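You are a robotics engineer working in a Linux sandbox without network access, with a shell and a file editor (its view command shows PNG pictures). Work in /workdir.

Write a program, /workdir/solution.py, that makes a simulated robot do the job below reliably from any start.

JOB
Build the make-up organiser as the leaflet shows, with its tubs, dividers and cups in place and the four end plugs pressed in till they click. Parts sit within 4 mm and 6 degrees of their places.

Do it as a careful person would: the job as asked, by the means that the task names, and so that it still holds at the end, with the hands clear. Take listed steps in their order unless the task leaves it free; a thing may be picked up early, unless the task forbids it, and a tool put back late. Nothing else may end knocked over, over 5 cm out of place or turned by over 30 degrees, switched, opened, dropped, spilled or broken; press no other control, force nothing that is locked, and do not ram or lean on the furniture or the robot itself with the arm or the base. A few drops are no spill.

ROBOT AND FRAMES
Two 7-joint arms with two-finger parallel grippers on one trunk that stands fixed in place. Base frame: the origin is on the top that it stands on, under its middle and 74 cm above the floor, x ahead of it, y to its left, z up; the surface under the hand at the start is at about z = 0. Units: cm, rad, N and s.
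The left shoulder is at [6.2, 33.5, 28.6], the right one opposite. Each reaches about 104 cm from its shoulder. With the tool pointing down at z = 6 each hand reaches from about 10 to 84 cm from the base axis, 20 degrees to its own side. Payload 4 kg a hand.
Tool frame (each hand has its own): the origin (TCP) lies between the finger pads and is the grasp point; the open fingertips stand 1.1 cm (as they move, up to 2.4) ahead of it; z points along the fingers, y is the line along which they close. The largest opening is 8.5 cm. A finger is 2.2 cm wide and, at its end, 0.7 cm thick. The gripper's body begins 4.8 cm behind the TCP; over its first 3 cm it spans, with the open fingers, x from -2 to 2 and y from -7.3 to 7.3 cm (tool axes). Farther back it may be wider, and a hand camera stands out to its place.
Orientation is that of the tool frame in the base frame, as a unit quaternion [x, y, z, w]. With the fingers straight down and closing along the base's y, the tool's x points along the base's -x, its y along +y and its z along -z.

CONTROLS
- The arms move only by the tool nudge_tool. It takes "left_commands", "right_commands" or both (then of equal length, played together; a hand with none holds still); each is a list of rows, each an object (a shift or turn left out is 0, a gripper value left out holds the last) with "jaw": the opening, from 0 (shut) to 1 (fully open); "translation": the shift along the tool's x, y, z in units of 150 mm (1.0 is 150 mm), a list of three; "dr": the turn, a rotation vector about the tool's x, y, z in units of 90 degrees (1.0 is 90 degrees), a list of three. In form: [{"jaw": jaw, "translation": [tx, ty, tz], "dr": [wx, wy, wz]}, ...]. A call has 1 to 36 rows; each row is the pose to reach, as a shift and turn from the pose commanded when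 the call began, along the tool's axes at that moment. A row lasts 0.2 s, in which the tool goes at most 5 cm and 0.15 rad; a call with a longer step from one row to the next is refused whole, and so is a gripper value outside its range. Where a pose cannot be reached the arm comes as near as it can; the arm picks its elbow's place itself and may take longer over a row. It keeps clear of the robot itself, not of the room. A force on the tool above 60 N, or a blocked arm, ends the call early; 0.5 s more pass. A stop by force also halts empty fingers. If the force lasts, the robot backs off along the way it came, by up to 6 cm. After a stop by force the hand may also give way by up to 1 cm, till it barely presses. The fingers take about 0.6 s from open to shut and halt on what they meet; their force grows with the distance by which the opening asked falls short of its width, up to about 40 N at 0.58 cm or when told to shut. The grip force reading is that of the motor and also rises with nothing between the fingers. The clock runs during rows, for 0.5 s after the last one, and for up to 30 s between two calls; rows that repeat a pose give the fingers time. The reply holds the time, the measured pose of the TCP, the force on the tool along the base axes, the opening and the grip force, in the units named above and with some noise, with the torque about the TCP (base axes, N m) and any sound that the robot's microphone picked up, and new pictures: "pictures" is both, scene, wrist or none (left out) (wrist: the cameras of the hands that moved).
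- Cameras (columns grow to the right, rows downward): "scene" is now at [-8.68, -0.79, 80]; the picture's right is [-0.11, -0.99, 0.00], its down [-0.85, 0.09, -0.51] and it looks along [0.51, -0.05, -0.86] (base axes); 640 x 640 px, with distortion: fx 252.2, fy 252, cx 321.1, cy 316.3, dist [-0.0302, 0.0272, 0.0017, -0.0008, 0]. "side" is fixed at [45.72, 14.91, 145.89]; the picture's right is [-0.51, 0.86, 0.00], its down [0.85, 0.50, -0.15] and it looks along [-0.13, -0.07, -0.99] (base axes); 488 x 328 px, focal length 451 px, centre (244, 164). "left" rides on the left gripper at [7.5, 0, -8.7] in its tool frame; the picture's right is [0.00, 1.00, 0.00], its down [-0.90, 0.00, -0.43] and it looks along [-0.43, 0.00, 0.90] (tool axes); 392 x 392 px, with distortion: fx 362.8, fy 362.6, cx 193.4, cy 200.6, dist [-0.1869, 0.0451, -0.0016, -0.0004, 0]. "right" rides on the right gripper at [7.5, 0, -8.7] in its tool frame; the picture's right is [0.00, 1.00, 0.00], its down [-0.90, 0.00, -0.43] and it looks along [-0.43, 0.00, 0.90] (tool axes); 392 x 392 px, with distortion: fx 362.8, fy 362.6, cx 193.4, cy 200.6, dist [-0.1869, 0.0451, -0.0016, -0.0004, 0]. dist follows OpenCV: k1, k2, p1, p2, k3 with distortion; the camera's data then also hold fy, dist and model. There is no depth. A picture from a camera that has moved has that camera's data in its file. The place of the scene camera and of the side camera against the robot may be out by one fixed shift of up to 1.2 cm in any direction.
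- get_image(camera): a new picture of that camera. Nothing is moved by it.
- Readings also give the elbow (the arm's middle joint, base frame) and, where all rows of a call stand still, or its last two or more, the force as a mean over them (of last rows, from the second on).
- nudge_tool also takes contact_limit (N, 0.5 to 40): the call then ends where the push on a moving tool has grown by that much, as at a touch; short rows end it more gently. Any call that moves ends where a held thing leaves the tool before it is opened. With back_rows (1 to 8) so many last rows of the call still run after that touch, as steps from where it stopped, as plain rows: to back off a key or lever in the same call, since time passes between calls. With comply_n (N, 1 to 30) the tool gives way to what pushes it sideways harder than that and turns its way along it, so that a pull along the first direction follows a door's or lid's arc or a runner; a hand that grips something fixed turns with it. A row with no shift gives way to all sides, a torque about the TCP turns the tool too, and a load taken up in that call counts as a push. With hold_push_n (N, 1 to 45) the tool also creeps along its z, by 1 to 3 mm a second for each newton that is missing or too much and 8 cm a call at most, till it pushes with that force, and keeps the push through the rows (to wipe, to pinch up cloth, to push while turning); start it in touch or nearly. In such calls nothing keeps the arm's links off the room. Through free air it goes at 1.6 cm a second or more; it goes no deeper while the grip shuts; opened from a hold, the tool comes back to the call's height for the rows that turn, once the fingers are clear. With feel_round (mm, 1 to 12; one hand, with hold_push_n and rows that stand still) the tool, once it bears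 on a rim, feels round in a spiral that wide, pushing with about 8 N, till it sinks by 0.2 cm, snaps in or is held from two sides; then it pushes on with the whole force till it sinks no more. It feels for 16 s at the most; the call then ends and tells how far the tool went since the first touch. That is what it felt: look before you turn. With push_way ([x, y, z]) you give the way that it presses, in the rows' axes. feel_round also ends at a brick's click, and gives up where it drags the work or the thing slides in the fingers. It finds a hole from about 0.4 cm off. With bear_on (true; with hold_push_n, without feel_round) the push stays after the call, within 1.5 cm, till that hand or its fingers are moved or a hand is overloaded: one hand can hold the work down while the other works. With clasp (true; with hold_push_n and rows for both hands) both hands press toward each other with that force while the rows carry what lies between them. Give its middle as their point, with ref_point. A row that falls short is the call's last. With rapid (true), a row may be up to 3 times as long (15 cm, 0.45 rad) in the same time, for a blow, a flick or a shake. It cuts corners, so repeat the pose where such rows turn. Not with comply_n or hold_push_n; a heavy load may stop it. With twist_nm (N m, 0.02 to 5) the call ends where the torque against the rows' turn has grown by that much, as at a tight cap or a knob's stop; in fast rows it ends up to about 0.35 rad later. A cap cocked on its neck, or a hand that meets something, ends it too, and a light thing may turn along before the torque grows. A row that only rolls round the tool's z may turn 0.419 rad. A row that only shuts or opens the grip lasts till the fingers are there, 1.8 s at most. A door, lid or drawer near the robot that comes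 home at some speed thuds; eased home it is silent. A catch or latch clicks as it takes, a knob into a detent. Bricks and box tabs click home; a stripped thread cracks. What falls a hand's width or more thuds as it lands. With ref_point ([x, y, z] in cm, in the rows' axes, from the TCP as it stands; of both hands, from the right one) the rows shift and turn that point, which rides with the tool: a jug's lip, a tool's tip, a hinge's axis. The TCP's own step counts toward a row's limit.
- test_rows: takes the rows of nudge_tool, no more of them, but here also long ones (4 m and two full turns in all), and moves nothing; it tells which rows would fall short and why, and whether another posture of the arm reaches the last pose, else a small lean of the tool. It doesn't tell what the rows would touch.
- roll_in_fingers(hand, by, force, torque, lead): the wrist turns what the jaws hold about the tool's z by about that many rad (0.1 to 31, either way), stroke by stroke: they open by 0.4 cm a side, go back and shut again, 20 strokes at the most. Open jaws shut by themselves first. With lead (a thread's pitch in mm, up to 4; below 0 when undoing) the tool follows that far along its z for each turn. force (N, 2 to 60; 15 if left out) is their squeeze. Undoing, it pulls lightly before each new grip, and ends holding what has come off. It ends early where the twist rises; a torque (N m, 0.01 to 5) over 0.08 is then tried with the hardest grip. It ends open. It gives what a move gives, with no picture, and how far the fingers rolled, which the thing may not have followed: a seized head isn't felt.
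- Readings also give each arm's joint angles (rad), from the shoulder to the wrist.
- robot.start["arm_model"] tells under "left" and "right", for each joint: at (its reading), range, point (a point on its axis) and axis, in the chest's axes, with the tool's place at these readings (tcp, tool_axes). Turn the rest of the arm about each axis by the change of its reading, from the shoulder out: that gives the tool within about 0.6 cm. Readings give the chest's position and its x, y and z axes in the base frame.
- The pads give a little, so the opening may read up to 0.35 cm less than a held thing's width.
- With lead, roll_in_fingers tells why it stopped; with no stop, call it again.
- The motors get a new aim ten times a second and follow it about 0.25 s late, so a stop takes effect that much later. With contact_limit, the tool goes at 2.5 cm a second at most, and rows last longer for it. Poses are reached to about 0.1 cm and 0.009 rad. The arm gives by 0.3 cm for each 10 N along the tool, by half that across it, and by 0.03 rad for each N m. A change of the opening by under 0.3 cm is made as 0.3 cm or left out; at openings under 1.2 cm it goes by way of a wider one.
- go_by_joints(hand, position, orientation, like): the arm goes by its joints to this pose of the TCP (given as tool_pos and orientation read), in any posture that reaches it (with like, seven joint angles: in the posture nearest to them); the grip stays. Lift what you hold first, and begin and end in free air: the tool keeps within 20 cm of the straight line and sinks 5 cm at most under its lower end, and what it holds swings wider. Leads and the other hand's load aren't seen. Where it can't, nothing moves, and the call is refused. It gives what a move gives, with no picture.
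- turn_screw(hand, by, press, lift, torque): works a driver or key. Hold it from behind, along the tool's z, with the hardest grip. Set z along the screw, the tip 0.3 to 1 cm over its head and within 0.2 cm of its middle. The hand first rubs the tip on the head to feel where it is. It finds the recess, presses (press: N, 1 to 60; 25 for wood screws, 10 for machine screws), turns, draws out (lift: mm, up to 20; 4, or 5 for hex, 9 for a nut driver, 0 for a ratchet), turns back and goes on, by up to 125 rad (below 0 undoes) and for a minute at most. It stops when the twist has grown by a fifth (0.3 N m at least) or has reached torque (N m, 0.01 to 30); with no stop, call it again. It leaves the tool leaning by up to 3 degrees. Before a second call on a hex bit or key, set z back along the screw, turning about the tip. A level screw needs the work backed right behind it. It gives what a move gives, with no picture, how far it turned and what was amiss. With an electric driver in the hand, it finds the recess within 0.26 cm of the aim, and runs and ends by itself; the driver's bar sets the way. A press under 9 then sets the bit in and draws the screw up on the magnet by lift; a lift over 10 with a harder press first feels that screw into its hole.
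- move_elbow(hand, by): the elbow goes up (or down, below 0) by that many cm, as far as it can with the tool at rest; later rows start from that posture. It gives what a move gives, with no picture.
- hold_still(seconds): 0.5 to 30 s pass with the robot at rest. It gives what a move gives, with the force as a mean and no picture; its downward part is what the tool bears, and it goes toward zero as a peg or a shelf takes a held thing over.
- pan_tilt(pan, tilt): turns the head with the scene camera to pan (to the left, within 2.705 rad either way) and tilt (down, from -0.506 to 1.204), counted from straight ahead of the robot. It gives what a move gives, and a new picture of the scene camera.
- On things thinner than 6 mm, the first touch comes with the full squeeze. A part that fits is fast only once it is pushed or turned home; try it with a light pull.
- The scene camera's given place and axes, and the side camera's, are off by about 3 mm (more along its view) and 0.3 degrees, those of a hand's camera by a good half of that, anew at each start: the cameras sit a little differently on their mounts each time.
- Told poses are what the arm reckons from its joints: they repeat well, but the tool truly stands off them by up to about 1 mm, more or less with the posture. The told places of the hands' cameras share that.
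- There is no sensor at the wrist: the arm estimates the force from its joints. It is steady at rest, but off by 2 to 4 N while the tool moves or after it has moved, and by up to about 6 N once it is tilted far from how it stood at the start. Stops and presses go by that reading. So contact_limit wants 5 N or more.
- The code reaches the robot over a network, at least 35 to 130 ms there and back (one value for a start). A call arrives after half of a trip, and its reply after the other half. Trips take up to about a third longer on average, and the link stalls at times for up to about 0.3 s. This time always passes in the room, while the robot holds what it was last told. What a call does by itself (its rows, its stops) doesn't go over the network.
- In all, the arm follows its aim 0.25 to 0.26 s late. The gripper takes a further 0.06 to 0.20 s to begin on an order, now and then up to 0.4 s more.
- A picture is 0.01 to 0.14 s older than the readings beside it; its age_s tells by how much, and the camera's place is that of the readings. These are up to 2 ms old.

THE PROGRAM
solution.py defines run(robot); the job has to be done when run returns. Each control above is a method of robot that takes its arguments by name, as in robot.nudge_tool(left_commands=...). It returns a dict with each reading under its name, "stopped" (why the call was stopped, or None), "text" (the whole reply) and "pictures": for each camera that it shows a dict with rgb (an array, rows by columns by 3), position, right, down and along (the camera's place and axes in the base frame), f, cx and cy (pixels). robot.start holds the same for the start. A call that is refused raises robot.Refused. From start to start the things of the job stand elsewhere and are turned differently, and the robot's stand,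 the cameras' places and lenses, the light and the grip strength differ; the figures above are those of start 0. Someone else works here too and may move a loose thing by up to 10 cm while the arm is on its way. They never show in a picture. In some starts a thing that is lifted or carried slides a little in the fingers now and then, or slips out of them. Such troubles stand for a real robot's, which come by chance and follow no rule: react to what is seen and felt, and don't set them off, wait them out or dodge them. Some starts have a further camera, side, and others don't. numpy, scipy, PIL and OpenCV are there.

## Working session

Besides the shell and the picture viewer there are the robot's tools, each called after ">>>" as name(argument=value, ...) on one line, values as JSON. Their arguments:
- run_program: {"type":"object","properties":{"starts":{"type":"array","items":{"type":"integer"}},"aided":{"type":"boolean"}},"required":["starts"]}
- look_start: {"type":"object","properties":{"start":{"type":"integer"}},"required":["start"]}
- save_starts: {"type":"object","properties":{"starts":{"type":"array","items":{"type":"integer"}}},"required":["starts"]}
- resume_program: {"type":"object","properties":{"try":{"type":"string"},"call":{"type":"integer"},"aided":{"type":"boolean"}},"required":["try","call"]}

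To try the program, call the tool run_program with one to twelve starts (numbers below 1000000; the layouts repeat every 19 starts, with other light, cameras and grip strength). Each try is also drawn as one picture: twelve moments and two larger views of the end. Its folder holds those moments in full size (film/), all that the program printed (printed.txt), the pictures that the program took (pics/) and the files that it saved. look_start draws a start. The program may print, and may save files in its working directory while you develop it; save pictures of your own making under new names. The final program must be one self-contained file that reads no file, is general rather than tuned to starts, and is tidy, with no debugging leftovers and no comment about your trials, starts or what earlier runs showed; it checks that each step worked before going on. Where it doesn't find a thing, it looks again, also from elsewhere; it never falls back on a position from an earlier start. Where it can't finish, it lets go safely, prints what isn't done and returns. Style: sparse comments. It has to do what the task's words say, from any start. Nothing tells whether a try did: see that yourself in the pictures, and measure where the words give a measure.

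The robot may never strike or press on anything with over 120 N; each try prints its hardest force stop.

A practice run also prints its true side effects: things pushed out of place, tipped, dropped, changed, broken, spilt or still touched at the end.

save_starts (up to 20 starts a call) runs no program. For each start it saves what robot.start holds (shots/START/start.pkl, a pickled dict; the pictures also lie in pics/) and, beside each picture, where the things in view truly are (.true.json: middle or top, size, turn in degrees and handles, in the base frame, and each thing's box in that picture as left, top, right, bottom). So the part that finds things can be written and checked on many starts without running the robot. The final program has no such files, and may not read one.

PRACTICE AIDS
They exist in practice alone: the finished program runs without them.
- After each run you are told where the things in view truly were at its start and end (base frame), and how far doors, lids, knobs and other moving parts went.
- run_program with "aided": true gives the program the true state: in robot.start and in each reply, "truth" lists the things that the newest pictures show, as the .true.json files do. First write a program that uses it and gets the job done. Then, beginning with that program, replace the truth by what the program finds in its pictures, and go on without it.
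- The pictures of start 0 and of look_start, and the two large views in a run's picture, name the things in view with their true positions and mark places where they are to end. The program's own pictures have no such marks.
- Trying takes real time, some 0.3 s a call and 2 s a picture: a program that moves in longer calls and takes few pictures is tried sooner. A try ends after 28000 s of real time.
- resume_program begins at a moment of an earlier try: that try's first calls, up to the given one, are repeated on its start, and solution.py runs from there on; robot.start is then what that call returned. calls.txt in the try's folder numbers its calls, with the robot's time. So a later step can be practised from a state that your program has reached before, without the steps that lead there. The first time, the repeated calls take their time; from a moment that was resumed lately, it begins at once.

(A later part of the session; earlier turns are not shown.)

```bash
cd /workdir && cat src/c_motion.py src/d_scene.py
```

```text
# ---------------------------------------------------------------- moving the arms

SHOULDER = np.array([6, 33, 28.58])
UPPER_ARM, FOREARM, HAND_LENGTH = 42.08, 31.43, 30.95
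OPEN = 8.5
TALL = 150
MARGINS = (0.25, 0.7, 1.4, 2.6)
SAG = 1.4  # room for a held part to slide down in the fingers


class Trouble(Exception):
    """A step went wrong in a way that calls for a fresh look and another try."""


def pointing(at, heading, tilt=0.0):
    """A tool pose with the fingers down; a positive tilt leans the wrist to the camera's side."""
    return pose(at, (0, 0, heading)) @ lean(-tilt) @ DOWN


def joint_angles(tools, side):
    """The joints for an array of tool poses, with the elbow straight above the line from shoulder to wrist."""
    mirror = np.diag([1, side, 1, 1])
    tools = mirror @ np.asarray(tools) @ mirror
    wrist = tools[:, :3, 3] - HAND_LENGTH * tools[:, :3, 2] - SHOULDER
    span = np.linalg.norm(wrist, axis=1)
    azimuth = np.arctan2(wrist[:, 1], wrist[:, 0])
    elbow = np.arccos(np.clip((span ** 2 - UPPER_ARM ** 2 - FOREARM ** 2) / (2 * UPPER_ARM * FOREARM), -1, 1))
    upper = np.arccos(wrist[:, 2] / span) - np.arctan2(FOREARM * np.sin(elbow), UPPER_ARM + FOREARM * np.cos(elbow))
    forearm = Rotation.from_euler("ZY", np.c_[azimuth, upper + elbow]).as_matrix()
    W = forearm.transpose(0, 2, 1) @ tools[:, :3, :3] * (-1, -1, 1)
    return np.c_[-azimuth, upper, 0 * span, elbow, np.arctan2(W[:, 1, 2], W[:, 0, 2]),
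                 np.arccos(np.clip(W[:, 2, 2], -1, 1)), np.arctan2(W[:, 2, 1], -W[:, 2, 0])]


def joint_room(tools, side):
    """How far (rad) the tightest joint is from its working range; below 0 the pose is out of reach."""
    q = joint_angles(tools, side)
    return np.min([1.5 - abs(q[:, 0]), q[:, 3] - 0.3, 2.49 - q[:, 3], 1.9 - abs(q[:, 4]), q[:, 5] - 0.3,
                   2.0 - q[:, 5], 2.85 - abs(q[:, 6])], 0)


def box_points(low, high, pitch):
    """Points on a box's faces."""
    axes = [np.linspace(a, b, int(np.ceil((b - a) / pitch)) + 1) for a, b in zip(low, high)]
    points = np.stack(np.meshgrid(*axes), -1).reshape(-1, 3)
    return points[((points == low) | (points == high)).any(1)]


def hand_points(gap):
    """Points on the outside of fingers, palm, camera and wrist, in the tool's frame."""
    boxes = [(box, 0.75 if box[5] > 0.8 else 1.3) for box in np.array(make_hand(gap).boxes)]
    boxes += [(np.array(box), 2) for box in ((4, -3, -12.5, 10.8, 3, -7.5), (-6, -3.5, -12, -2, 3.5, -7),
                                             (-4, -4, -17, 4, 4, -8.5), (0, -5.7, -17, 8.8, 5.7, -13.5))]
    boxes.append((np.array((-4.5, -4.5, -35, 4.5, 4.5, -17)), 3))
    return np.vstack([box_points(box[:3], box[3:], pitch) for box, pitch in boxes])


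class Terrain:
    """The height of whatever stands in the way, widened by each of the margins."""

    def __init__(self, plan, height):
        self.plan = plan
        self.levels = [cv2.dilate(height.astype(np.float32), disc(margin)) + 0.5 * margin for margin in MARGINS]

    def lift(self, tools, points):
        """For each margin and tool pose, how far it has to rise for the points to be clear."""
        tools = np.asarray(tools, np.float32)
        points = points.astype(np.float32) @ tools[:, :3, :3].transpose(0, 2, 1) + tools[:, None, :3, 3]
        cells = self.plan.cells(points)
        return np.array([(sample(level, cells) - points[..., 2]).max(1) for level in self.levels])


def between(A, B, step=4.0, turn=0.12, extra_turns=0):
    """Poses from A to B that start and end gently, turning about the vertical the short way or a longer one."""
    heading = (heading_of(B) - heading_of(A) + np.pi) % (2 * np.pi) - np.pi + 2 * np.pi * extra_turns
    rest = turn_of(inverse(A) @ spin(-heading) @ B)
    n = int(np.ceil(1.3 * max(distance(A, B) / step, (abs(heading) + np.linalg.norm(rest)) / turn, 0.1)))
    speed = np.minimum(1, (0.5 + np.minimum(np.arange(n), np.arange(n)[::-1])) / (0.2 * n))
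    path = []
    for share in np.cumsum(speed) / speed.sum():
        T = spin(share * heading) @ A @ pose(turn=share * rest)
        T[:3, 3] = A[:3, 3] + share * (B[:3, 3] - A[:3, 3])
        path.append(T)
    return path


def arch(across, terrain, points, floor, low):
    """The poses raised over the floor and over what lies under them, closely if low."""
    z = np.array([T[2, 3] for T in across])
    lifts = terrain.lift(across, points)[:3 if low else 4] + (0.3 + SAG * low)
    lift = np.where(lifts < TALL / 2, lifts, -np.inf).max(0)
    lift[lifts[0] >= TALL / 2] = TALL
    need = z + np.maximum(lift, [floor - apply(T, points)[:, 2].min() for T in across])
    need = np.maximum(need, min(z[0], z[-1]) if low else z)
    need[[0, -1]] = np.maximum(need, z)[[0, -1]]
    rows = np.arange(len(z))
    if not low:
        need = np.minimum(np.maximum.accumulate(need), np.maximum.accumulate(need[::-1])[::-1])
    need = (need - (3 if low else 2) * np.maximum(abs(rows - rows[:, None]) - 1, 0)).max(1)
    return [raised(T, by) for T, by in zip(across, need - z)]


def route(A, B, side, terrain, points, carrying):
    """A way up from A, across and down to B that keeps the points clear; None if there is none.

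    What is carried goes low and slowly, so that it would not fall far."""
    def leg(start, end):
        ways = [between(start, end, step, extra_turns=extra) for extra in (0, 1, -1)]
        return max(ways, key=lambda way: min(room, joint_room(way, side).min()))

    floor, step = (3.3, 2) if carrying else (10.5, 4)
    room = min(0, *joint_room([A, B], side)) - 0.02
    hub = pointing((40, 20 * side, max(A[2, 3], B[2, 3])), np.pi)
    for stops, higher in product(([A, B], [A, hub, B]), (0, 6, 14)):
        across = [A] + [T for start, end in zip(stops, stops[1:]) for T in leg(start, end)]
        across = arch(across, terrain, points, floor + higher, carrying)
        if max(T[2, 3] for T in across) < 50 and joint_room(across, side).min() > room:
            return between(A, across[0], 3) + across[1:] + between(across[-1], B, 0.75 * step)
    return None


class Arm:
    def __init__(self, robot, name, side):
        self.robot, self.name, self.side = robot, name, side
        self.camera = Camera()
        self.load, self.grip, self.origin, self.clicked = None, None, None, False
        self.home = pointing((45, 43 * side, 32), np.pi)
        self.read(robot.start)
        self.aim = self.at

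    def read(self, reply):
        self.reply = reply
        self.at = pose(reply[self.name + "_tool_pos"], Rotation.from_quat(reply[self.name + "_orientation"]).as_rotvec())
        self.gap = reply[self.name + "_finger_gap"]
        self.swivel = reply[self.name + "_joint angles"][2]
        self.clicked |= any(sound in str(reply.get("heard")) for sound in ("snap", "click"))

    def points(self, gap=None):
        """Points on the hand and on what it holds, in the tool's frame."""
        points = hand_points(self.gap if gap is None else gap)
        if self.load:
            return np.vstack([points, apply(self.grip, np.vstack([self.load.shape.points, self.load.shape.corners]))])
        return points

    def call(self, path, gap=None, **options):
        """Plays one call's worth of poses; tells whether the tool got to the last."""
        steps = [inverse(self.aim) @ T for T in path]
        rows = [{"translation": (step[:3, 3] / 15).round(6).tolist(),
                 "dr": (turn_of(step) / (np.pi / 2)).round(6).tolist()} for step in steps]
        if gap is not None:
            rows[0]["jaw"] = float(np.clip(gap / OPEN, 0, 1))
        self.read(self.robot.nudge_tool(**{self.name + "_commands": rows}, **options))
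        stopped, error = self.reply["stopped"], inverse(path[-1]) @ self.at
        arrived = not stopped and np.linalg.norm(error[:3, 3]) < 0.8 and np.linalg.norm(turn_of(error)) < 0.06
        # rows count from the commanded pose, which the reading shows only with some scatter
        trust = 0.3 + 0.6 * ramp(distance(self.aim, path[-1]), 3, 20)
        self.aim = path[-1] @ pose(trust * error[:3, 3], 0.3 * turn_of(error)) if arrived else self.at
        if self.load and "left the" in (stopped or ""):
            self.load = None
            raise Trouble("the part slipped out of the fingers")
        return arrived

    def keep_elbow_in(self, target):
        """As the hand turns, the elbow tends to swing outward, where a wall may stand."""
        wide = abs(self.reply[self.name + "_elbow"][1]) > 40
        if self.swivel < -0.25 and wide or self.swivel < -0.5 and self.side * target[1, 3] > 10:
            self.read(self.robot.move_elbow(hand=self.name, by=20))

    def follow(self, path, gap=None, look=False, **options):
        """Plays a path of any length; with look, takes a picture at its end."""
        path = list(path) + [path[-1]] * 2 * look
        while path:
            n = 1
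            while n < min(len(path), 36) and angle_between(self.aim, path[n]) < 1.3:
                n += 1
            part, path = path[:n], path[n:]
            if len(path) > 4 or distance(self.aim, part[-1]) + 15 * angle_between(self.aim, part[-1]) > 12:
                self.keep_elbow_in(part[-1])
            if not self.call(part, gap, **options, **({"pictures": "wrist"} if look and not path else {})):
                return False
        return True

    def go(self, path, gap=None, look=False):
        """Follows a path that ought to be free."""
        if not self.follow(path, gap, look):
            raise Trouble(f"the {self.name} arm was held up: {self.reply['stopped'] or 'out of reach'}")
        return View(self.reply, self.name, self.camera) if look else None

    def move(self, target, gap=None, look=False, step=3.0):
        return self.go(between(self.aim, target, step), gap, look)

    def feel(self, target, step, limit):
        """Goes straight toward the target till a touch; tells whether it got there untouched."""
        return self.follow(between(self.aim, target, step, 0.05), contact_limit=limit)

    def push(self, force, rows=5, **options):
        """Bears straight down with that force."""
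        self.call([self.aim] * rows, hold_push_n=force, push_way=(-self.aim[2, :3]).tolist(), **options)
        self.aim = self.at

    def rise(self, by):
        """Goes straight up. A push leaves the commanded pose below the measured one, so it may take more than one go."""
        target = raised(self.at, by)
        for _ in range(3):
            self.follow(between(self.aim, target, 1.2))
            self.aim = self.at
            if self.at[2, 3] > target[2, 3] - 0.5:
                return

    def jaws(self, gap):
        self.call([self.aim] * 3, gap)

    def unwind(self, target):
        """Takes the plain posture at the target, by the joints."""
        like = joint_angles([target], self.side)[0].tolist()
        self.read(self.robot.go_by_joints(hand=self.name, position=target[:3, 3].tolist(), like=like,
                                          orientation=Rotation.from_matrix(target[:3, :3]).as_quat().tolist()))
        self.aim = self.at


# ---------------------------------------------------------------- what stands where

STOCK = {"ringed shelf": 1, "base": 1, "grooved shelf": 1, "tub": 2, "cup": 2, "divider": 2, "post": 8, "plug": 4}
FLOORS = {"base": 0.8, "grooved shelf": 1.8, "ringed shelf": 1.8}
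LEAFLET_HALF_WIDTH, LEAFLET_HEIGHT, LEAFLET_SLOPE = 22, 28, 2.4
ON_POSTS, ON_RIM = 7.8, 1.6


class Part:
    def __init__(self, kind, T, score=1.0):
        self.kind, self.shape, self.pose, self.score = kind, SHAPES[kind], T, score
        self.clicked = self.pressed = False

    @property
    def middle(self):
        return apply(self.pose, self.shape.middle)

    @property
    def corners(self):
        return apply(self.pose, self.shape.corners)

    def encloses(self, point):
        return (abs(apply(inverse(self.pose), point) - self.shape.middle) < np.ptp(self.shape.corners, axis=0) / 2 + 0.5).all()


class Scene:
    def __init__(self):
        self.plan = Plan((-4, -84), (84, 84))
        self.loose, self.built, self.racks = [], [], []
        self.leaflet = pose((45, 0, 0))
        self.left, self.right, self.far = 62, -58, 64
        self.ground, self.trays, self.bare = (np.zeros(self.plan.x.shape, np.float32) for _ in range(3))

    @property
    def parts(self):
        return self.built + self.loose

    @property
    def top(self):
        """The base or the last shelf that was put on."""
        return [part for part in self.built if part.kind in FLOORS][-1]

    def cover(self, but=None):
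        return [(part.shape, part.pose) for part in self.parts if part is not but]

    def missing(self, kind):
        return STOCK[kind] - sum(part.kind == kind for part in self.parts)

    def behind_leaflet(self):
        """Per cell, how far it lies behind the leaflet's foot; below 0 where the leaflet isn't."""
        local = apply(inverse(self.leaflet), np.dstack([self.plan.x, self.plan.y, 0 * self.plan.x]))
        return np.where(abs(local[..., 1]) < LEAFLET_HALF_WIDTH, local[..., 0], -1)

    def learn_room(self, views):
        wood = self.plan.paint(views, "wood", TRAY_FLOOR)
        self.leaflet = find_leaflet(wood, self.plan)
        for side in SIGNS:
            corners = [(a * TRAY_HALF[0], b * TRAY_HALF[1], 0) for a, b in product(SIGNS, SIGNS)]
            self.trays += self.plan.stamp(apply(find_tray(wood, self.plan, side), corners))
        self.ground = np.where(cv2.erode(self.trays, disc(0.6)), TRAY_FLOOR, TRAY_RIM * self.trays)

    def find_bare(self, views):
        """Maps where the table and the trays are seen to be empty."""
        wood = cv2.blur(self.plan.paint(views, "wood", 0, self.cover()), (5, 5)) > 0.6
        plain = cv2.blur(self.plan.paint(views, "plain", TRAY_FLOOR, self.cover()), (3, 3)) > 0.86
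        self.bare = np.where(self.trays, plain, wood) & (self.behind_leaflet() < 0)

    def grounded(self, kind, T):
        """The pose lowered or raised on to the tray or the table under it."""
        on_tray = sample(self.trays, self.plan.cells(apply(T, SHAPES[kind].middle)))
        return raised(T, TRAY_FLOOR * (0.5 if "shelf" in kind else on_tray) - foot(kind, T))

    def examine(self, kind, guess, views, shift=0.9, askew=False, but=None):
        return Part(kind, *settle(kind, guess, facing(views, SHAPES[kind], guess), self.cover(but), shift, askew))

    def askew(self, kind, guess, views, shift, handicap):
        part = self.examine(kind, guess, views, shift, True)
        part.score -= handicap
        return part

    def leaning(self, part, views, handicap):
        """The part as it is seen to lean on something, if that fits better in spite of the handicap."""
        return max(part, self.askew(part.kind, part.pose, views, 0.6, handicap), key=lambda part: part.score)

    def tumbles(self, kind, views, near):
        """Fits of a part that may have come to rest in any way, near to a sighting or else anywhere."""
        reach = 2 + np.linalg.norm(np.ptp(SHAPES[kind].corners, axis=0)) / 2
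        box = (near.middle - reach, near.middle + reach) if near else np.array([(5, self.right, 0), (self.far, self.left, 26)])
        for T in tumbled(kind, views, *box, self.cover(), 3):
            for guess in [T] + [T @ flip(kind)] * (kind not in ("post", "divider")):
                yield self.askew(kind, guess, views, 0.9, 0.08)

    def candidates(self, kind, rest, views, platform, near, count):
        """Fits of a part that rests in that way on the platform, or else on the table or a tray."""
        allowed, floors = self.behind_leaflet() < 0, [TRAY_FLOOR / 2]
        if platform:
            allowed = cv2.dilate(self.plan.stamp(platform.corners), disc(2))
            floors = platform.pose[2, 3] + FLOORS[platform.kind] + np.array([ON_POSTS] if kind in FLOORS else [0, ON_RIM])
        plan = Plan(near.middle[:2] - 16, near.middle[:2] + 16) if near else self.plan
        allowed = sample(allowed, self.plan.cells(np.dstack([plan.x, plan.y])))
        for floor in floors:
            for guesses in sightings(kind, rest, views, plan, floor, allowed, self.cover(), count):
                fits = [self.examine(kind, T if platform else self.grounded(kind, T), views) for T in guesses]
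                part = max(fits, key=lambda part: part.score)
                if platform and part.score > FOUND:
                    yield self.leaning(part, views, 0.03)
                elif not any(base.encloses(part.middle * (1, 1, 0)) for base in self.built[:1]):
                    yield part

    def is_new(self, part):
        return self.missing(part.kind) and not any(other.encloses(part.middle) for other in self.parts
                                                   if other.shape.paint == part.shape.paint)

    def discover(self, views, platform=None, close_to=None):
        """Adds the missing parts that the views clearly show; returns the doubtful sightings.

        Only views taken close to a sighting settle a doubt, or tell how a plug or a fallen part rests."""
        doubtful = []
        for tipped, paint in product((True,) if close_to else (False, True), ("black", "pink", "gold")):
            kinds = [kind for kind in STOCK if SHAPES[kind].paint == paint and self.missing(kind)]
            count = 2 + sum(map(self.missing, kinds)) * (not close_to)
            found = [part for kind in kinds for rest in RESTS[kind][:None if tipped else 1] if tipped or kind != "plug"
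                     for part in self.candidates(kind, rest, views, platform, close_to or platform, count)]
            if close_to:
                found += [self.examine(close_to.kind, close_to.pose, views)] * (close_to.kind in kinds)
                found = [part for part in found if np.linalg.norm(part.middle - close_to.middle) < 5]
            found = [self.leaning(part, views, 0.08) if tipped and FOUND < part.score < CLEAR and self.is_new(part)
                     and (close_to or part.kind != "plug") else part for part in found]
            if tipped and (close_to or not platform) and all(part.score < CLEAR for part in filter(self.is_new, found)):
                found += [part for kind in kinds if kind != "plug" and kind == (close_to.kind if close_to else kind)
                          for part in self.tumbles(kind, views, close_to)]
            for part in sorted(found, key=lambda part: -part.score):
                enough = LIKELY if close_to else np.inf if tipped else CLEAR
                if part.score > enough and self.is_new(part):
                    part.pose = settled(part.kind, right_way_round(part.kind, part.pose, views, self.cover()))
                    (self.built if part.kind == "base" else self.loose).append(part)
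                elif tipped and part.score > FOUND:
                    doubtful.append(part)
        return sorted(filter(self.is_new, doubtful), key=lambda part: -part.score)

    def recheck(self, views):
        """Forgets the loose parts that are no longer seen where they were."""
        for part in list(self.loose):
            seen = self.examine(part.kind, part.pose, views, 0.4, but=part)
            if seen.score < min(0.45, 0.7 * part.score):
                self.forget(part)
            elif distance(seen.pose, part.pose) > 0.3:
                part.pose = seen.pose

    def measure_stack(self, views, support, shift, guess=None, cover=()):
        """Fits the part that is built on, with its posts, and takes the fit over if it is good; returns its score."""
        guess = support.pose if guess is None else guess
        shape, cover = Shape(), list(cover)
        for part in self.built:
            place = inverse(support.pose) @ part.pose
            if part is support or (part.kind == "post" and place[2, 3] > 0):
                shape.include(part.shape, place[:3, 3])
            else:
                cover.append((part.shape, guess @ place))
        guess = raised(guess, -self.built[0].pose[2, 3])
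        T, score = fit(shape, guess, views, (shift, shift, 0.02, 0.001, 0.001, shift / 15), (0, 1, 5), cover=cover)
        if score > SURE:
            change = pose(T[:3, 3], (0, 0, heading_of(T))) @ inverse(support.pose)
            for part in self.built:
                part.pose = change @ part.pose
        return score

    def find_stack(self, views):
        """Brings the organiser's pose up to date, wherever it is seen."""
        top = self.top
        found = sightings(top.kind, RESTS[top.kind][0], views, self.plan, top.pose[2, 3], self.behind_leaflet() < 0, (), 3)
        for guess, in chain([[top.pose]], found):
            guess = guess @ spin(np.pi * (guess[:3, 0] @ top.pose[:3, 0] < 0))
            if self.measure_stack(facing(views, top.shape, guess), top, 0.9, guess) > SURE:
                return

    def forget(self, part):
        """Notes that a loose part has gone from its place; its stand stays behind."""
        self.loose.remove(part)
        for shape, T in holder(part.kind, part.pose):
            corners = apply(T, shape.corners)
            self.ground = np.maximum(self.ground, self.plan.stamp(corners) * corners[:, 2].max())
            self.racks += [T] * (part.kind == "divider")

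    def free_spots(self, radius):
        """A few roomy places to each side, on the table or a tray, with nothing within the radius."""
        plan = self.plan
        level = cv2.morphologyEx(self.ground, cv2.MORPH_GRADIENT, disc(CELL)) == 0
        busy = np.max([plan.stamp(part.corners) for part in self.parts], 0)
        room = CELL * cv2.distanceTransform((self.bare & level & (busy == 0)).astype(np.uint8), cv2.DIST_L2, 5)
        merit = np.minimum(CELL * cv2.distanceTransform(1 - busy, cv2.DIST_L2, 5), 12) + np.minimum(room, radius + 3)
        merit = (room > radius) * (merit + 30 - 0.3 * np.hypot(plan.x - 34, 0.6 * plan.y)) * (plan.x > 15) * (abs(plan.y) < 55)
        for side in SIGNS * 3:
            cell = np.unravel_index((merit * (side * plan.y > 0)).argmax(), merit.shape)
            if merit[cell] > 0:
                yield pose((plan.x[cell], plan.y[cell], self.ground[cell]))
            merit[np.hypot(plan.x - plan.x[cell], plan.y - plan.y[cell]) < 10] = 0

    def terrain(self, other_arm, but=None):
        """What an arm has to keep clear of while the other one is at home."""
        plan = self.plan
        height = np.maximum(self.ground, np.minimum(LEAFLET_SLOPE * self.behind_leaflet(), LEAFLET_HEIGHT))
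        solids = self.cover(but) + [stand for part in self.loose for stand in holder(part.kind, part.pose)]
        for shape, T in solids:
            for hull in shape.hulls:
                hull = apply(T, hull)
                height = np.maximum(height, plan.stamp(hull) * np.float32(hull[:, 2].max()))
        for side in SIGNS:
            height[np.hypot(plan.x - SHOULDER[0], plan.y - side * SHOULDER[1]) < 5.5] = 36
        other = np.vstack([apply(other_arm.home, other_arm.points()), SHOULDER * (1, other_arm.side, 1)])
        height[plan.stamp(other) > 0] = TALL
        height[(plan.x < 2) | (plan.x > self.far) | (plan.y < self.right) | (plan.y > self.left)] = TALL
        return Terrain(plan, height)

    def set_bounds(self):
        """Walls may stand close by, so the arms keep near the area in which things were seen."""
        corners = np.vstack([part.corners for part in self.parts])
        self.left, self.right = max(68, corners[:, 1].max() + 10), min(-55, corners[:, 1].min() - 10)
        self.far = max(self.leaflet[0, 3] + 17, corners[:, 0].max() + 5)
```

```bash
cd /workdir && sed -n 1,370p src/e_task.py
```

```text
# ---------------------------------------------------------------- the leaflet, and how parts are held

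def pair(x, z):
    return [(x, 0, z), (-x, 0, z)]


def corners_at(z):
    return [(x, y, z) for x, y in SOCKETS]


# kind, what it goes on, its places there, how deep it enters
STEPS = [("tub", "base", pair(4.09, 0.8), 0.5),
         ("post", "base", corners_at(0.8), 1.8),
         ("grooved shelf", "base", [(0, 0, 7.9)], 1.4),
         ("divider", "grooved shelf", pair(3.4, 1.8), 1.6),
         ("post", "grooved shelf", corners_at(1.8), 1.6),
         ("ringed shelf", "grooved shelf", [(0, 0, 8.9)], 1.4),
         ("plug", "ringed shelf", corners_at(2.2), 1.2),
         ("cup", "ringed shelf", pair(4.2, 1.8), 0.8)]

ALL_ROUND, ALONG_X, ALONG_Y = range(0, 360, 15), (0, 180), (90, 270)
RIM = (0.3, 1.45, [((0, s * 6.35, 3.4), ALONG_X) for s in SIGNS] + [((s * 10.85, 0, 3.4), ALONG_Y) for s in SIGNS])
# width between the fingers, how far they reach below the top, and the points on the top with the tool's headings
HOLDS = {"post": (1.6, 2.8, [((0, 0, 8.5), ALL_ROUND)]),
         "plug": (2.5, 1.15, [((0, 0, 2.5), ALL_ROUND)]),
         "cup": (5.0, 2.6, [((0, 0, 6), ALL_ROUND)]),
         "tub": (0.25, 2.2, [((0, s * 4.37, 4), ALONG_X) for s in SIGNS] + [((s * 3.47, 0, 4), ALONG_Y) for s in SIGNS]),
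         "divider": (0.36, 2.0, [((0, y, 4.2), ALONG_Y) for y in (0, 2, -2, 3.5, -3.5)]),
         "grooved shelf": RIM, "ringed shelf": RIM}
X_AXIS, Y_AXIS, Z_AXIS = np.eye(3)
ANY_AXIS = [apply(pose(turn=about * angle * DEG), Y_AXIS) for about in (X_AXIS, Z_AXIS) for angle in range(15, 180, 15)]
# rough holds for a part that is hemmed in or tipped over:
# width, how far inside the pads' corner the site lies, greatest skew, sites with the lines along which the fingers close
PINCHES = {"post": (1.6, 0.5, 45, [((0, 0, z), Y_AXIS) for z in (1, 2.6, 4.25, 5.9, 7.5)]),
           "plug": (2.9, 0.55, 0, [((0, 0, z), Y_AXIS) for z in (0.6, 1.5, 1.9)] + [((0, 0, 1.5), axis) for axis in ANY_AXIS]),
           "cup": (5.0, 1.0, 15, [((0, 0, z), Y_AXIS) for z in (1.5, 3, 4.5)]),
           "divider": (4.2, 0.13, 30, [((0, y, 2.1), Z_AXIS) for y in (0, 2.5, -2.5, 5, -5)]),
           "tub": (0.25, 1.0, 30, [site for s, a in product(SIGNS, (0, 1, -1))
                                   for site in (((1.2 * a, s * 4.37, 3), Y_AXIS), ((s * 3.47, 2 * a, 3), X_AXIS))]),
           "tipped tub": (3.95, 1.0, 15, [((x, y, 2), Z_AXIS) for x, y in product((0, 3, -3), (0, 2, -2, 3.9, -3.9))
                                          if abs(x) == 3 or abs(y) > 3])}
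TILTS, STEEP_TILTS = (np.array(tilts) * DEG for tilts in ((0, 15, -15, 25, -25, 35, -35), (45, -45, 60, -60, 75, -75, 90, -90)))
FINGER_HALF, PLAY, DIVIDER_HEIGHT = 1.1, 1.3, 4.2
BACK_OFF = pose((0, 0, -13))


def grasps(kind):
    """Groups of tool poses in the part's frame, each with a handicap; the steep ones are for parts that lie."""
    width, depth, sites = HOLDS[kind]

    def group(tilt, depth):
        sin, cos = abs(np.sin(tilt)), np.cos(tilt)
        if abs(tilt) < 40 * DEG:
            across, down = (depth / 2 - 0.9 * sin) * sin / cos, depth - 0.9 * sin
        else:
            across, down = min(width / 2 - 0.2, 1.3) - FINGER_HALF * cos, depth - FINGER_HALF * sin
        tool = pointing((np.sign(tilt) * across, 0, -down), 0, tilt) @ pose((0, 0, -fingertip(width)))
        return np.array([pose(top) @ spin(heading * DEG) @ tool for top, headings in sites for heading in headings])

    lever = np.array([np.hypot(*top[:2]) for top, headings in sites for _ in headings])
    off_centre = 0.15 * lever + 6 * (lever > 8)
    for tilt in np.r_[TILTS, STEEP_TILTS] if kind in ROUND else TILTS:
        by_corner = 40 * DEG < abs(tilt) < 50 * DEG
        yield off_centre + 0.5 * (tilt < 0) + by_corner * (3 if kind == "plug" else 0.5), group(tilt, depth)
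        if kind in ROUND:
            yield 1 + by_corner, flip(kind) @ group(tilt, 2.3 if kind == "plug" else depth)


def pinch_kind(part):
    return "tipped tub" if part.kind == "tub" and part.pose[2, 2] < 0.8 else part.kind


def pinches(part, skew):
    """Tool poses that pinch a part from above as it lies, the fingers closing askew by that angle."""
    width, inside, _, sites = PINCHES[pinch_kind(part)]
    tips = []
    for (site, axis), sign in product(sites, SIGNS):
        at, (x, y, slope) = apply(part.pose, site), part.pose[:3, :3] @ axis * sign
        if abs(slope) < 0.5 and at[2] > part.middle[2] - 1:
            frame = pose(at, (0, 0, np.arctan2(-x, y) + skew)) @ pose(turn=X_AXIS * np.arcsin(slope) * (part.kind not in ROUND))
            tips += [frame @ pointing((0, 0, 0), 0, tilt) for tilt in np.r_[TILTS, STEEP_TILTS[:4]]]
    ends = [pose((s * (FINGER_HALF - inside), 0, inside - fingertip(width))) for s in (0, 1, -1)]
    return np.array([tip @ end for tip, end in product(tips, ends)])


def nearest_rest(part):
    """The turn with which a part lies flat much as it lies now."""
    if part.kind in ROUND:
        return tuple(turn_of(part.pose))
    up = part.pose[2, :3]
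    return tuple(Rotation.align_vectors([Z_AXIS], [up * (abs(up) == abs(up).max())])[0].as_rotvec())


def edgewise(end):
    """The tool pose that takes a lying divider edge to edge, near one end."""
    tips = pointing((0, 4.3 * end, -0.16), -end * np.pi / 2)
    return pose(SHAPES["divider"].middle) @ lean(-np.pi / 2) @ tips @ pose((0, 0, -fingertip(DIVIDER_HEIGHT)))


def facewise(end):
    """The tool pose that takes it over by its faces."""
    return pointing((0, -1.2 * end, 2.2), end * np.pi / 2) @ pose((0, 0, -fingertip(HOLDS["divider"][0])))


def corner_first(seat, hold):
    """Poses by which a tub dips the corner next to the hold into its frame, is drawn into that corner and is set down."""
    out = np.copysign((1, 1, 0), hold[:3, 3])
    corner = out * (3.6, 4.5, 0)
    tipped = pose(turn=(-5 * DEG * out[1], 6 * DEG * out[0], 0))
    stages = ((-0.3, 1.0, tipped), (-0.3, 0.03, tipped), (0.24, 0.03, tipped), (0.1, 0.03, pose()), (0.1, -0.4, pose()))
    return [seat.pose @ pose(corner + along * out + (0, 0, up)) @ turn @ pose(-corner) for along, up, turn in stages]


def turns(kind):
    """The turns after which a part looks the same."""
    spins = [spin(angle * DEG) for angle in (ALL_ROUND if kind in ROUND else ALONG_X)]
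    return np.array(spins + [T @ flip(kind) for T in spins if kind == "post"])


def way_in(part, rough=False):
    """The shifts by which the fingers come to a hold: from above, or along the wall of a part that is tipped.

    At the thin edges of a lying divider they feel on for the floor."""
    if rough:
        return [pose((0, 0, -0.45 * (part.kind == "divider")))]
    tipped = part.kind not in ROUND and part.pose[2, 2] < 0.97
    return [pose(3.2 * part.pose[:3, 2])] * int(tipped) + [pose()]


def strain(tools, arm, terrain, points, roll=0.35):
    """Per tool pose, how awkward it is for the joints and how tight for the hand; inf where it won't do."""
    cost = np.where((abs(tools[:, 2, 1]) < roll) & (tools[:, 2, 2] < 0.05), 1.5 * np.arccos(-0.9999 * tools[:, 2, 2]) ** 2, np.inf)
    fine = np.isfinite(cost)
    if fine.any():
        room = np.minimum(joint_room(tools[fine], arm.side), joint_room(pose((0, 0, 8)) @ tools[fine], arm.side))
        cost[fine] += np.where(room > 0, 2 * ramp(room, 0.4, 0) ** 2, np.inf)
    fine = np.isfinite(cost)
    if fine.any():
        lift = terrain.lift(tools[fine], points)
        cost[fine] += np.where((lift[0] > 0) | (lift[-1] > TALL / 2), np.inf, np.array([3, 1, 0.3]) @ ramp(lift[1:], 0, 2))
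    return cost


class Seat:
    """A place for a part, on a support or (with none) anywhere on the table."""

    def __init__(self, kind, place, support=None, depth=0):
        self.kind, self.place, self.support, self.depth = kind, place, support, depth

    @property
    def pose(self):
        return self.support.pose @ self.place if self.support else self.place

    def holds(self, part):
        """Whether a measured part sits here; a plug may still have to be pressed in."""
        shift = apply(inverse(self.pose), part.middle) - part.shape.middle
        upright = abs(part.pose[2, 2]) if part.kind == "post" else part.pose[2, 2]
        proud = 0.85 if part.kind == "plug" else 0.2
        return part.score > LIKELY and np.hypot(*shift[:2]) < 0.35 and -0.3 < shift[2] < proud and upright > np.cos(5 * DEG)


# ---------------------------------------------------------------- the work

# where the cameras look from: x, y (on the arm's side), the tool's heading (toward that side) and tilt
SURVEY = [(x, y, -90, -25) for x, y in ((30, 41), (48, 42), (46, 23), (42, 5), (28, 5), (30, 23))]
WIDER_SURVEY = [(34, 48, 180, 0), (38, 28, 180, 0), (36, 8, 180, 0), (46, 4, 180, -10), (38, 14, -90, 0),
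                (50, 30, -135, -25), (48, 44, 135, -10), (36, 42, 110, 0)]
MOST_TROUBLES, MOST_IN_A_ROW = 20, 6


class Builder:
    def __init__(self, robot):
        self.robot = robot
        self.arms = [Arm(robot, "left", 1), Arm(robot, "right", -1)]
        self.scene = Scene()
        self.troubles = self.in_a_row = 0
        self.dice = np.random.default_rng(0)

    def other(self, arm):
        return self.arms[arm is self.arms[0]]

    def terrain(self, arm, but=None):
        return self.scene.terrain(self.other(arm), but)

    def reach(self, arm, target, gap=None, look=False):
        path = route(arm.aim, target, arm.side, self.terrain(arm), arm.points(max(arm.gap, gap or 0)), bool(arm.load))
        if path is None:
            raise Trouble(f"the {arm.name} arm finds no free way")
        return arm.go(path, gap, look)

    def park(self, arm):
        if distance(arm.aim, arm.home) > 1:
            self.reach(arm, arm.home)
        if abs(arm.swivel) > 0.3:
            arm.unwind(arm.home)

    def free_up(self, arm):
        """Gets the other arm out of the way, and this one's elbow back up if it has wandered."""
        self.park(self.other(arm))
        if abs(arm.swivel) > 0.7 and not arm.load:
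            self.park(arm)

    def travel(self, arm, target, gap=None, look=False):
        self.park(self.other(arm))
        return self.reach(arm, target, gap, look)

    def wake(self, arms):
        """Brings arms home from any posture."""
        for arm in arms:
            arm.move(raised(arm.aim, 37 - arm.aim[2, 3]))
        for arm in arms:
            arm.unwind(pointing((42, 33 * arm.side, 37), np.pi))
            arm.move(arm.home)

    # ------------------------------------------------------------ looking

    def glance(self, arm, target):
        """A list with the view from that pose, or none if it is out of reach."""
        self.free_up(arm)
        path = route(arm.aim, target, arm.side, self.terrain(arm), arm.points(OPEN), False)
        return [arm.go(path, OPEN, True)] if path and joint_room([target], arm.side)[0] > 0 else []

    def sweep(self, stations):
        return [view for arm in self.arms for x, y, heading, tilt in stations
                for view in self.glance(arm, pointing((x, y * arm.side, 35), arm.side * heading * DEG, tilt * DEG))]

    def viewpoint(self, arm, tool, part, terrain=None):
        """A pose turned much like the tool from which the camera sees the whole part."""
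        size = np.ptp(part.shape.corners, axis=0).max()
        tilt = np.clip(-np.arcsin(tool[2, 0]), -35 * DEG, 35 * DEG)
        tool = pointing((0, 0, 0), heading_of(tool), tilt)
        aside = np.clip(-tilt, (10 + 0.5 * size) * DEG, 26 * DEG)
        ray = tool[:3, :3] @ (-np.sin(aside), 0, np.cos(aside))
        start = pose(part.middle - apply(tool, MOUNT[:3, 3])) @ tool
        tools = np.array([pose(-reach * ray) @ start for reach in np.arange(14 + 0.7 * size, 45, 1.5)])
        clear = (terrain or self.terrain(arm)).lift(tools, arm.points(OPEN))[-1] < 0
        good = clear & (joint_room(tools, arm.side) > 0) & (tools[:, 2, 3] > 12.5)
        return tools[good.argmax()] if good.any() else None

    def look_at(self, arm, tool, part):
        self.free_up(arm)
        target = self.viewpoint(arm, tool, part)
        return self.travel(arm, raised(tool, 12) if target is None else target, OPEN, True)

    def look_round(self, part, count):
        """Near views of a part from different sides, those first that the organiser doesn't block."""
        arm = self.arms[int(part.middle[1] < 0)]
        terrain, views = self.terrain(arm), []
        tools = [self.viewpoint(arm, pointing((0, 0, 0), heading * DEG, tilt * DEG), part, terrain)
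                 for heading in range(0, 360, 30) for tilt in (0, 20)]
        tools = [T for T in tools if T is not None]

        def merit(T):
            eye = apply(T, MOUNT[:3, 3])
            blocked = any(other.shape.hides(apply(inverse(other.pose), [part.middle]), apply(inverse(other.pose), eye), 0)[0]
                          for other in self.scene.built if other is not part)
            return min([np.linalg.norm(eye - view.eye) for view in views] + [12]) - 0.2 * distance(T, part.pose) - 20 * blocked

        while tools and len(views) < count:
            views += self.glance(arm, tools.pop(np.argmax([merit(T) for T in tools])))
        return views

    def search(self, views):
        """Finds the missing parts, with more and more pictures while any is missing."""
        scene = self.scene

        def scan(views, platform=None):
            doubtful = scene.discover(views, platform) if views else []
            visited, most = [], 2 + sum(map(scene.missing, STOCK))
            for part in doubtful:
                if scene.is_new(part) and len(visited) < most and all(np.linalg.norm(part.middle - at) > 2 for at in visited):
                    visited.append(part.middle)
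                    close = self.look_round(part, 3)
                    if close:
                        scene.discover(close, platform, part)
            return not any(map(scene.missing, STOCK))

        if scan(views):
            return
        if scene.built:
            near = self.look_round(scene.top, 4)
            self.adopt_seated(near)
            shelves = [part for part in scene.loose if part.kind in FLOORS]
            if scan(near, scene.top) or scan(near) or any(scan(views, shelf) for shelf in shelves):
                return
        scan(self.sweep(WIDER_SURVEY))

    def adopt_seated(self, views):
        """Counts as built a missing part that is seen in its seat."""
        for seat in self.open_seats():
            part = self.measure_seated(seat, views)
            if self.scene.missing(seat.kind) and part.score > SURE and seat.holds(part):
                self.scene.built.append(Part(seat.kind, seat.pose))

    def survey(self):
        scene, views = self.scene, self.sweep(SURVEY)
        if not scene.built:
            for arm in self.arms:
                arm.camera.calibrate([view for view in views if view.camera is arm.camera])
            scene.learn_room(views)
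        else:
            if all(seat.kind != "tub" for seat in self.open_seats()):  # from afar, a tub on an edge looks seated
                self.adopt_seated(views)
            scene.find_stack(views)
        scene.recheck(views)
        self.search(views)
        if not scene.built:
            raise Trouble("the base is not to be seen")
        scene.find_bare(views)
        scene.set_bounds()

    def locate(self, part, views, shift, enough=0.37):
        """Measures a loose part anew and checks that the latest view still has it; returns the score."""
        seen = self.scene.examine(part.kind, part.pose, views, shift, but=part)
        self.note("locate", (seen.pose - part.pose)[:3, 3], seen.pose[:3, 3], round(seen.score, 2))
        cover = self.scene.cover(part)
        if part.kind in FLOORS:  # seen from close by, black shines grey
            gone = fit(part.shape, seen.pose, views[-1:], (0.1, 0.1, 0.1, 0.01, 0.01, 0.01), cover=cover)[1] < 0.37
        else:
            in_sight = views[-1].shows(apply(seen.pose, part.shape.points), cover).mean() > 0.3
            gone = in_sight and painted(part.shape, seen.pose, views[-1:], cover) < 0.37
        if gone or seen.score < enough:
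            self.scene.forget(part)
            raise Trouble(f"the {part.kind} isn't where it was")
        part.pose = seen.pose
        return seen.score

    def check_grip(self, arm, view):
        """Measures how the part sits in the fingers, in which it may have slid down; tells whether it is held as planned."""
        frame = view.tool @ pose((0, 0, fingertip(arm.gap) - 0.8))
        fits = []
        for slid in (0, 0.35, 0.7, 1.05, 1.4):
            spread = (0.15, 0.15, 0.15 if slid else 0.06, 0.015, 0.015, 0.015)
            T, score = fit(arm.load.shape, raised(view.tool @ arm.grip, -slid), [view], spread, (0, 1), frame)
            fits.append((score - 0.04 * (slid > 0) - 0.02 * slid, T))
        score, T = max(fits, key=lambda found: found[0])
        self.note("grip", np.array([found[0] for found in fits]), (T - view.tool @ arm.grip)[:3, 3])
        if score > 0.36:
            arm.grip = inverse(view.tool) @ T
        return score > (0.36 if arm.load.kind == "plug" else 0.22)

    def check_stack(self, view, support, shift):
        if self.scene.measure_stack([view], support, shift) < 0.35:
            raise Trouble("the organiser isn't where it was")

    def measure_seated(self, seat, views):
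        shape, views = SHAPES[seat.kind], facing(views, SHAPES[seat.kind], seat.pose)
        cover = [(part.shape, part.pose) for part in self.scene.built if not seat.holds(part)]
        T, score = fit(shape, seat.pose, views, (0.2, 0.2, 0.9, 0.02, 0.02, 0.02), (0, 1, 2), cover=cover)
        score *= min(1, painted(shape, T, views, cover) / 0.5)
        return Part(seat.kind, right_way_round(seat.kind, T, views, cover), score)

    # ------------------------------------------------------------ planning

    def best_put(self, arm, grasp, seat, terrain, points):
        """The cost of seating a part that is so held, and the part's turn there."""
        costs = strain(seat.pose @ turns(seat.kind) @ grasp, arm, terrain, points, 0.35 if seat.kind in ROUND else 0.5)
        return costs.min(), turns(seat.kind)[costs.argmin()]

    def easiest_seat(self, arm, seats, useful=bool):
        """The seat, by preference a useful and an upright one, and the turn with which the held part is best put down."""
        terrain, points = self.terrain(arm), hand_points(arm.gap + PLAY)
        puts = [(*self.best_put(arm, inverse(arm.grip), seat, terrain, points), seat) for seat in seats]
        puts.sort(key=lambda put: put[0] + 3 * (put[2].pose[2, 2] < 0.9))
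        _, turn, seat = next((put for put in puts if put[0] < np.inf and useful(put[2])), puts[0])
        return seat, turn

    def best_picks(self, arm, parts, points):
```

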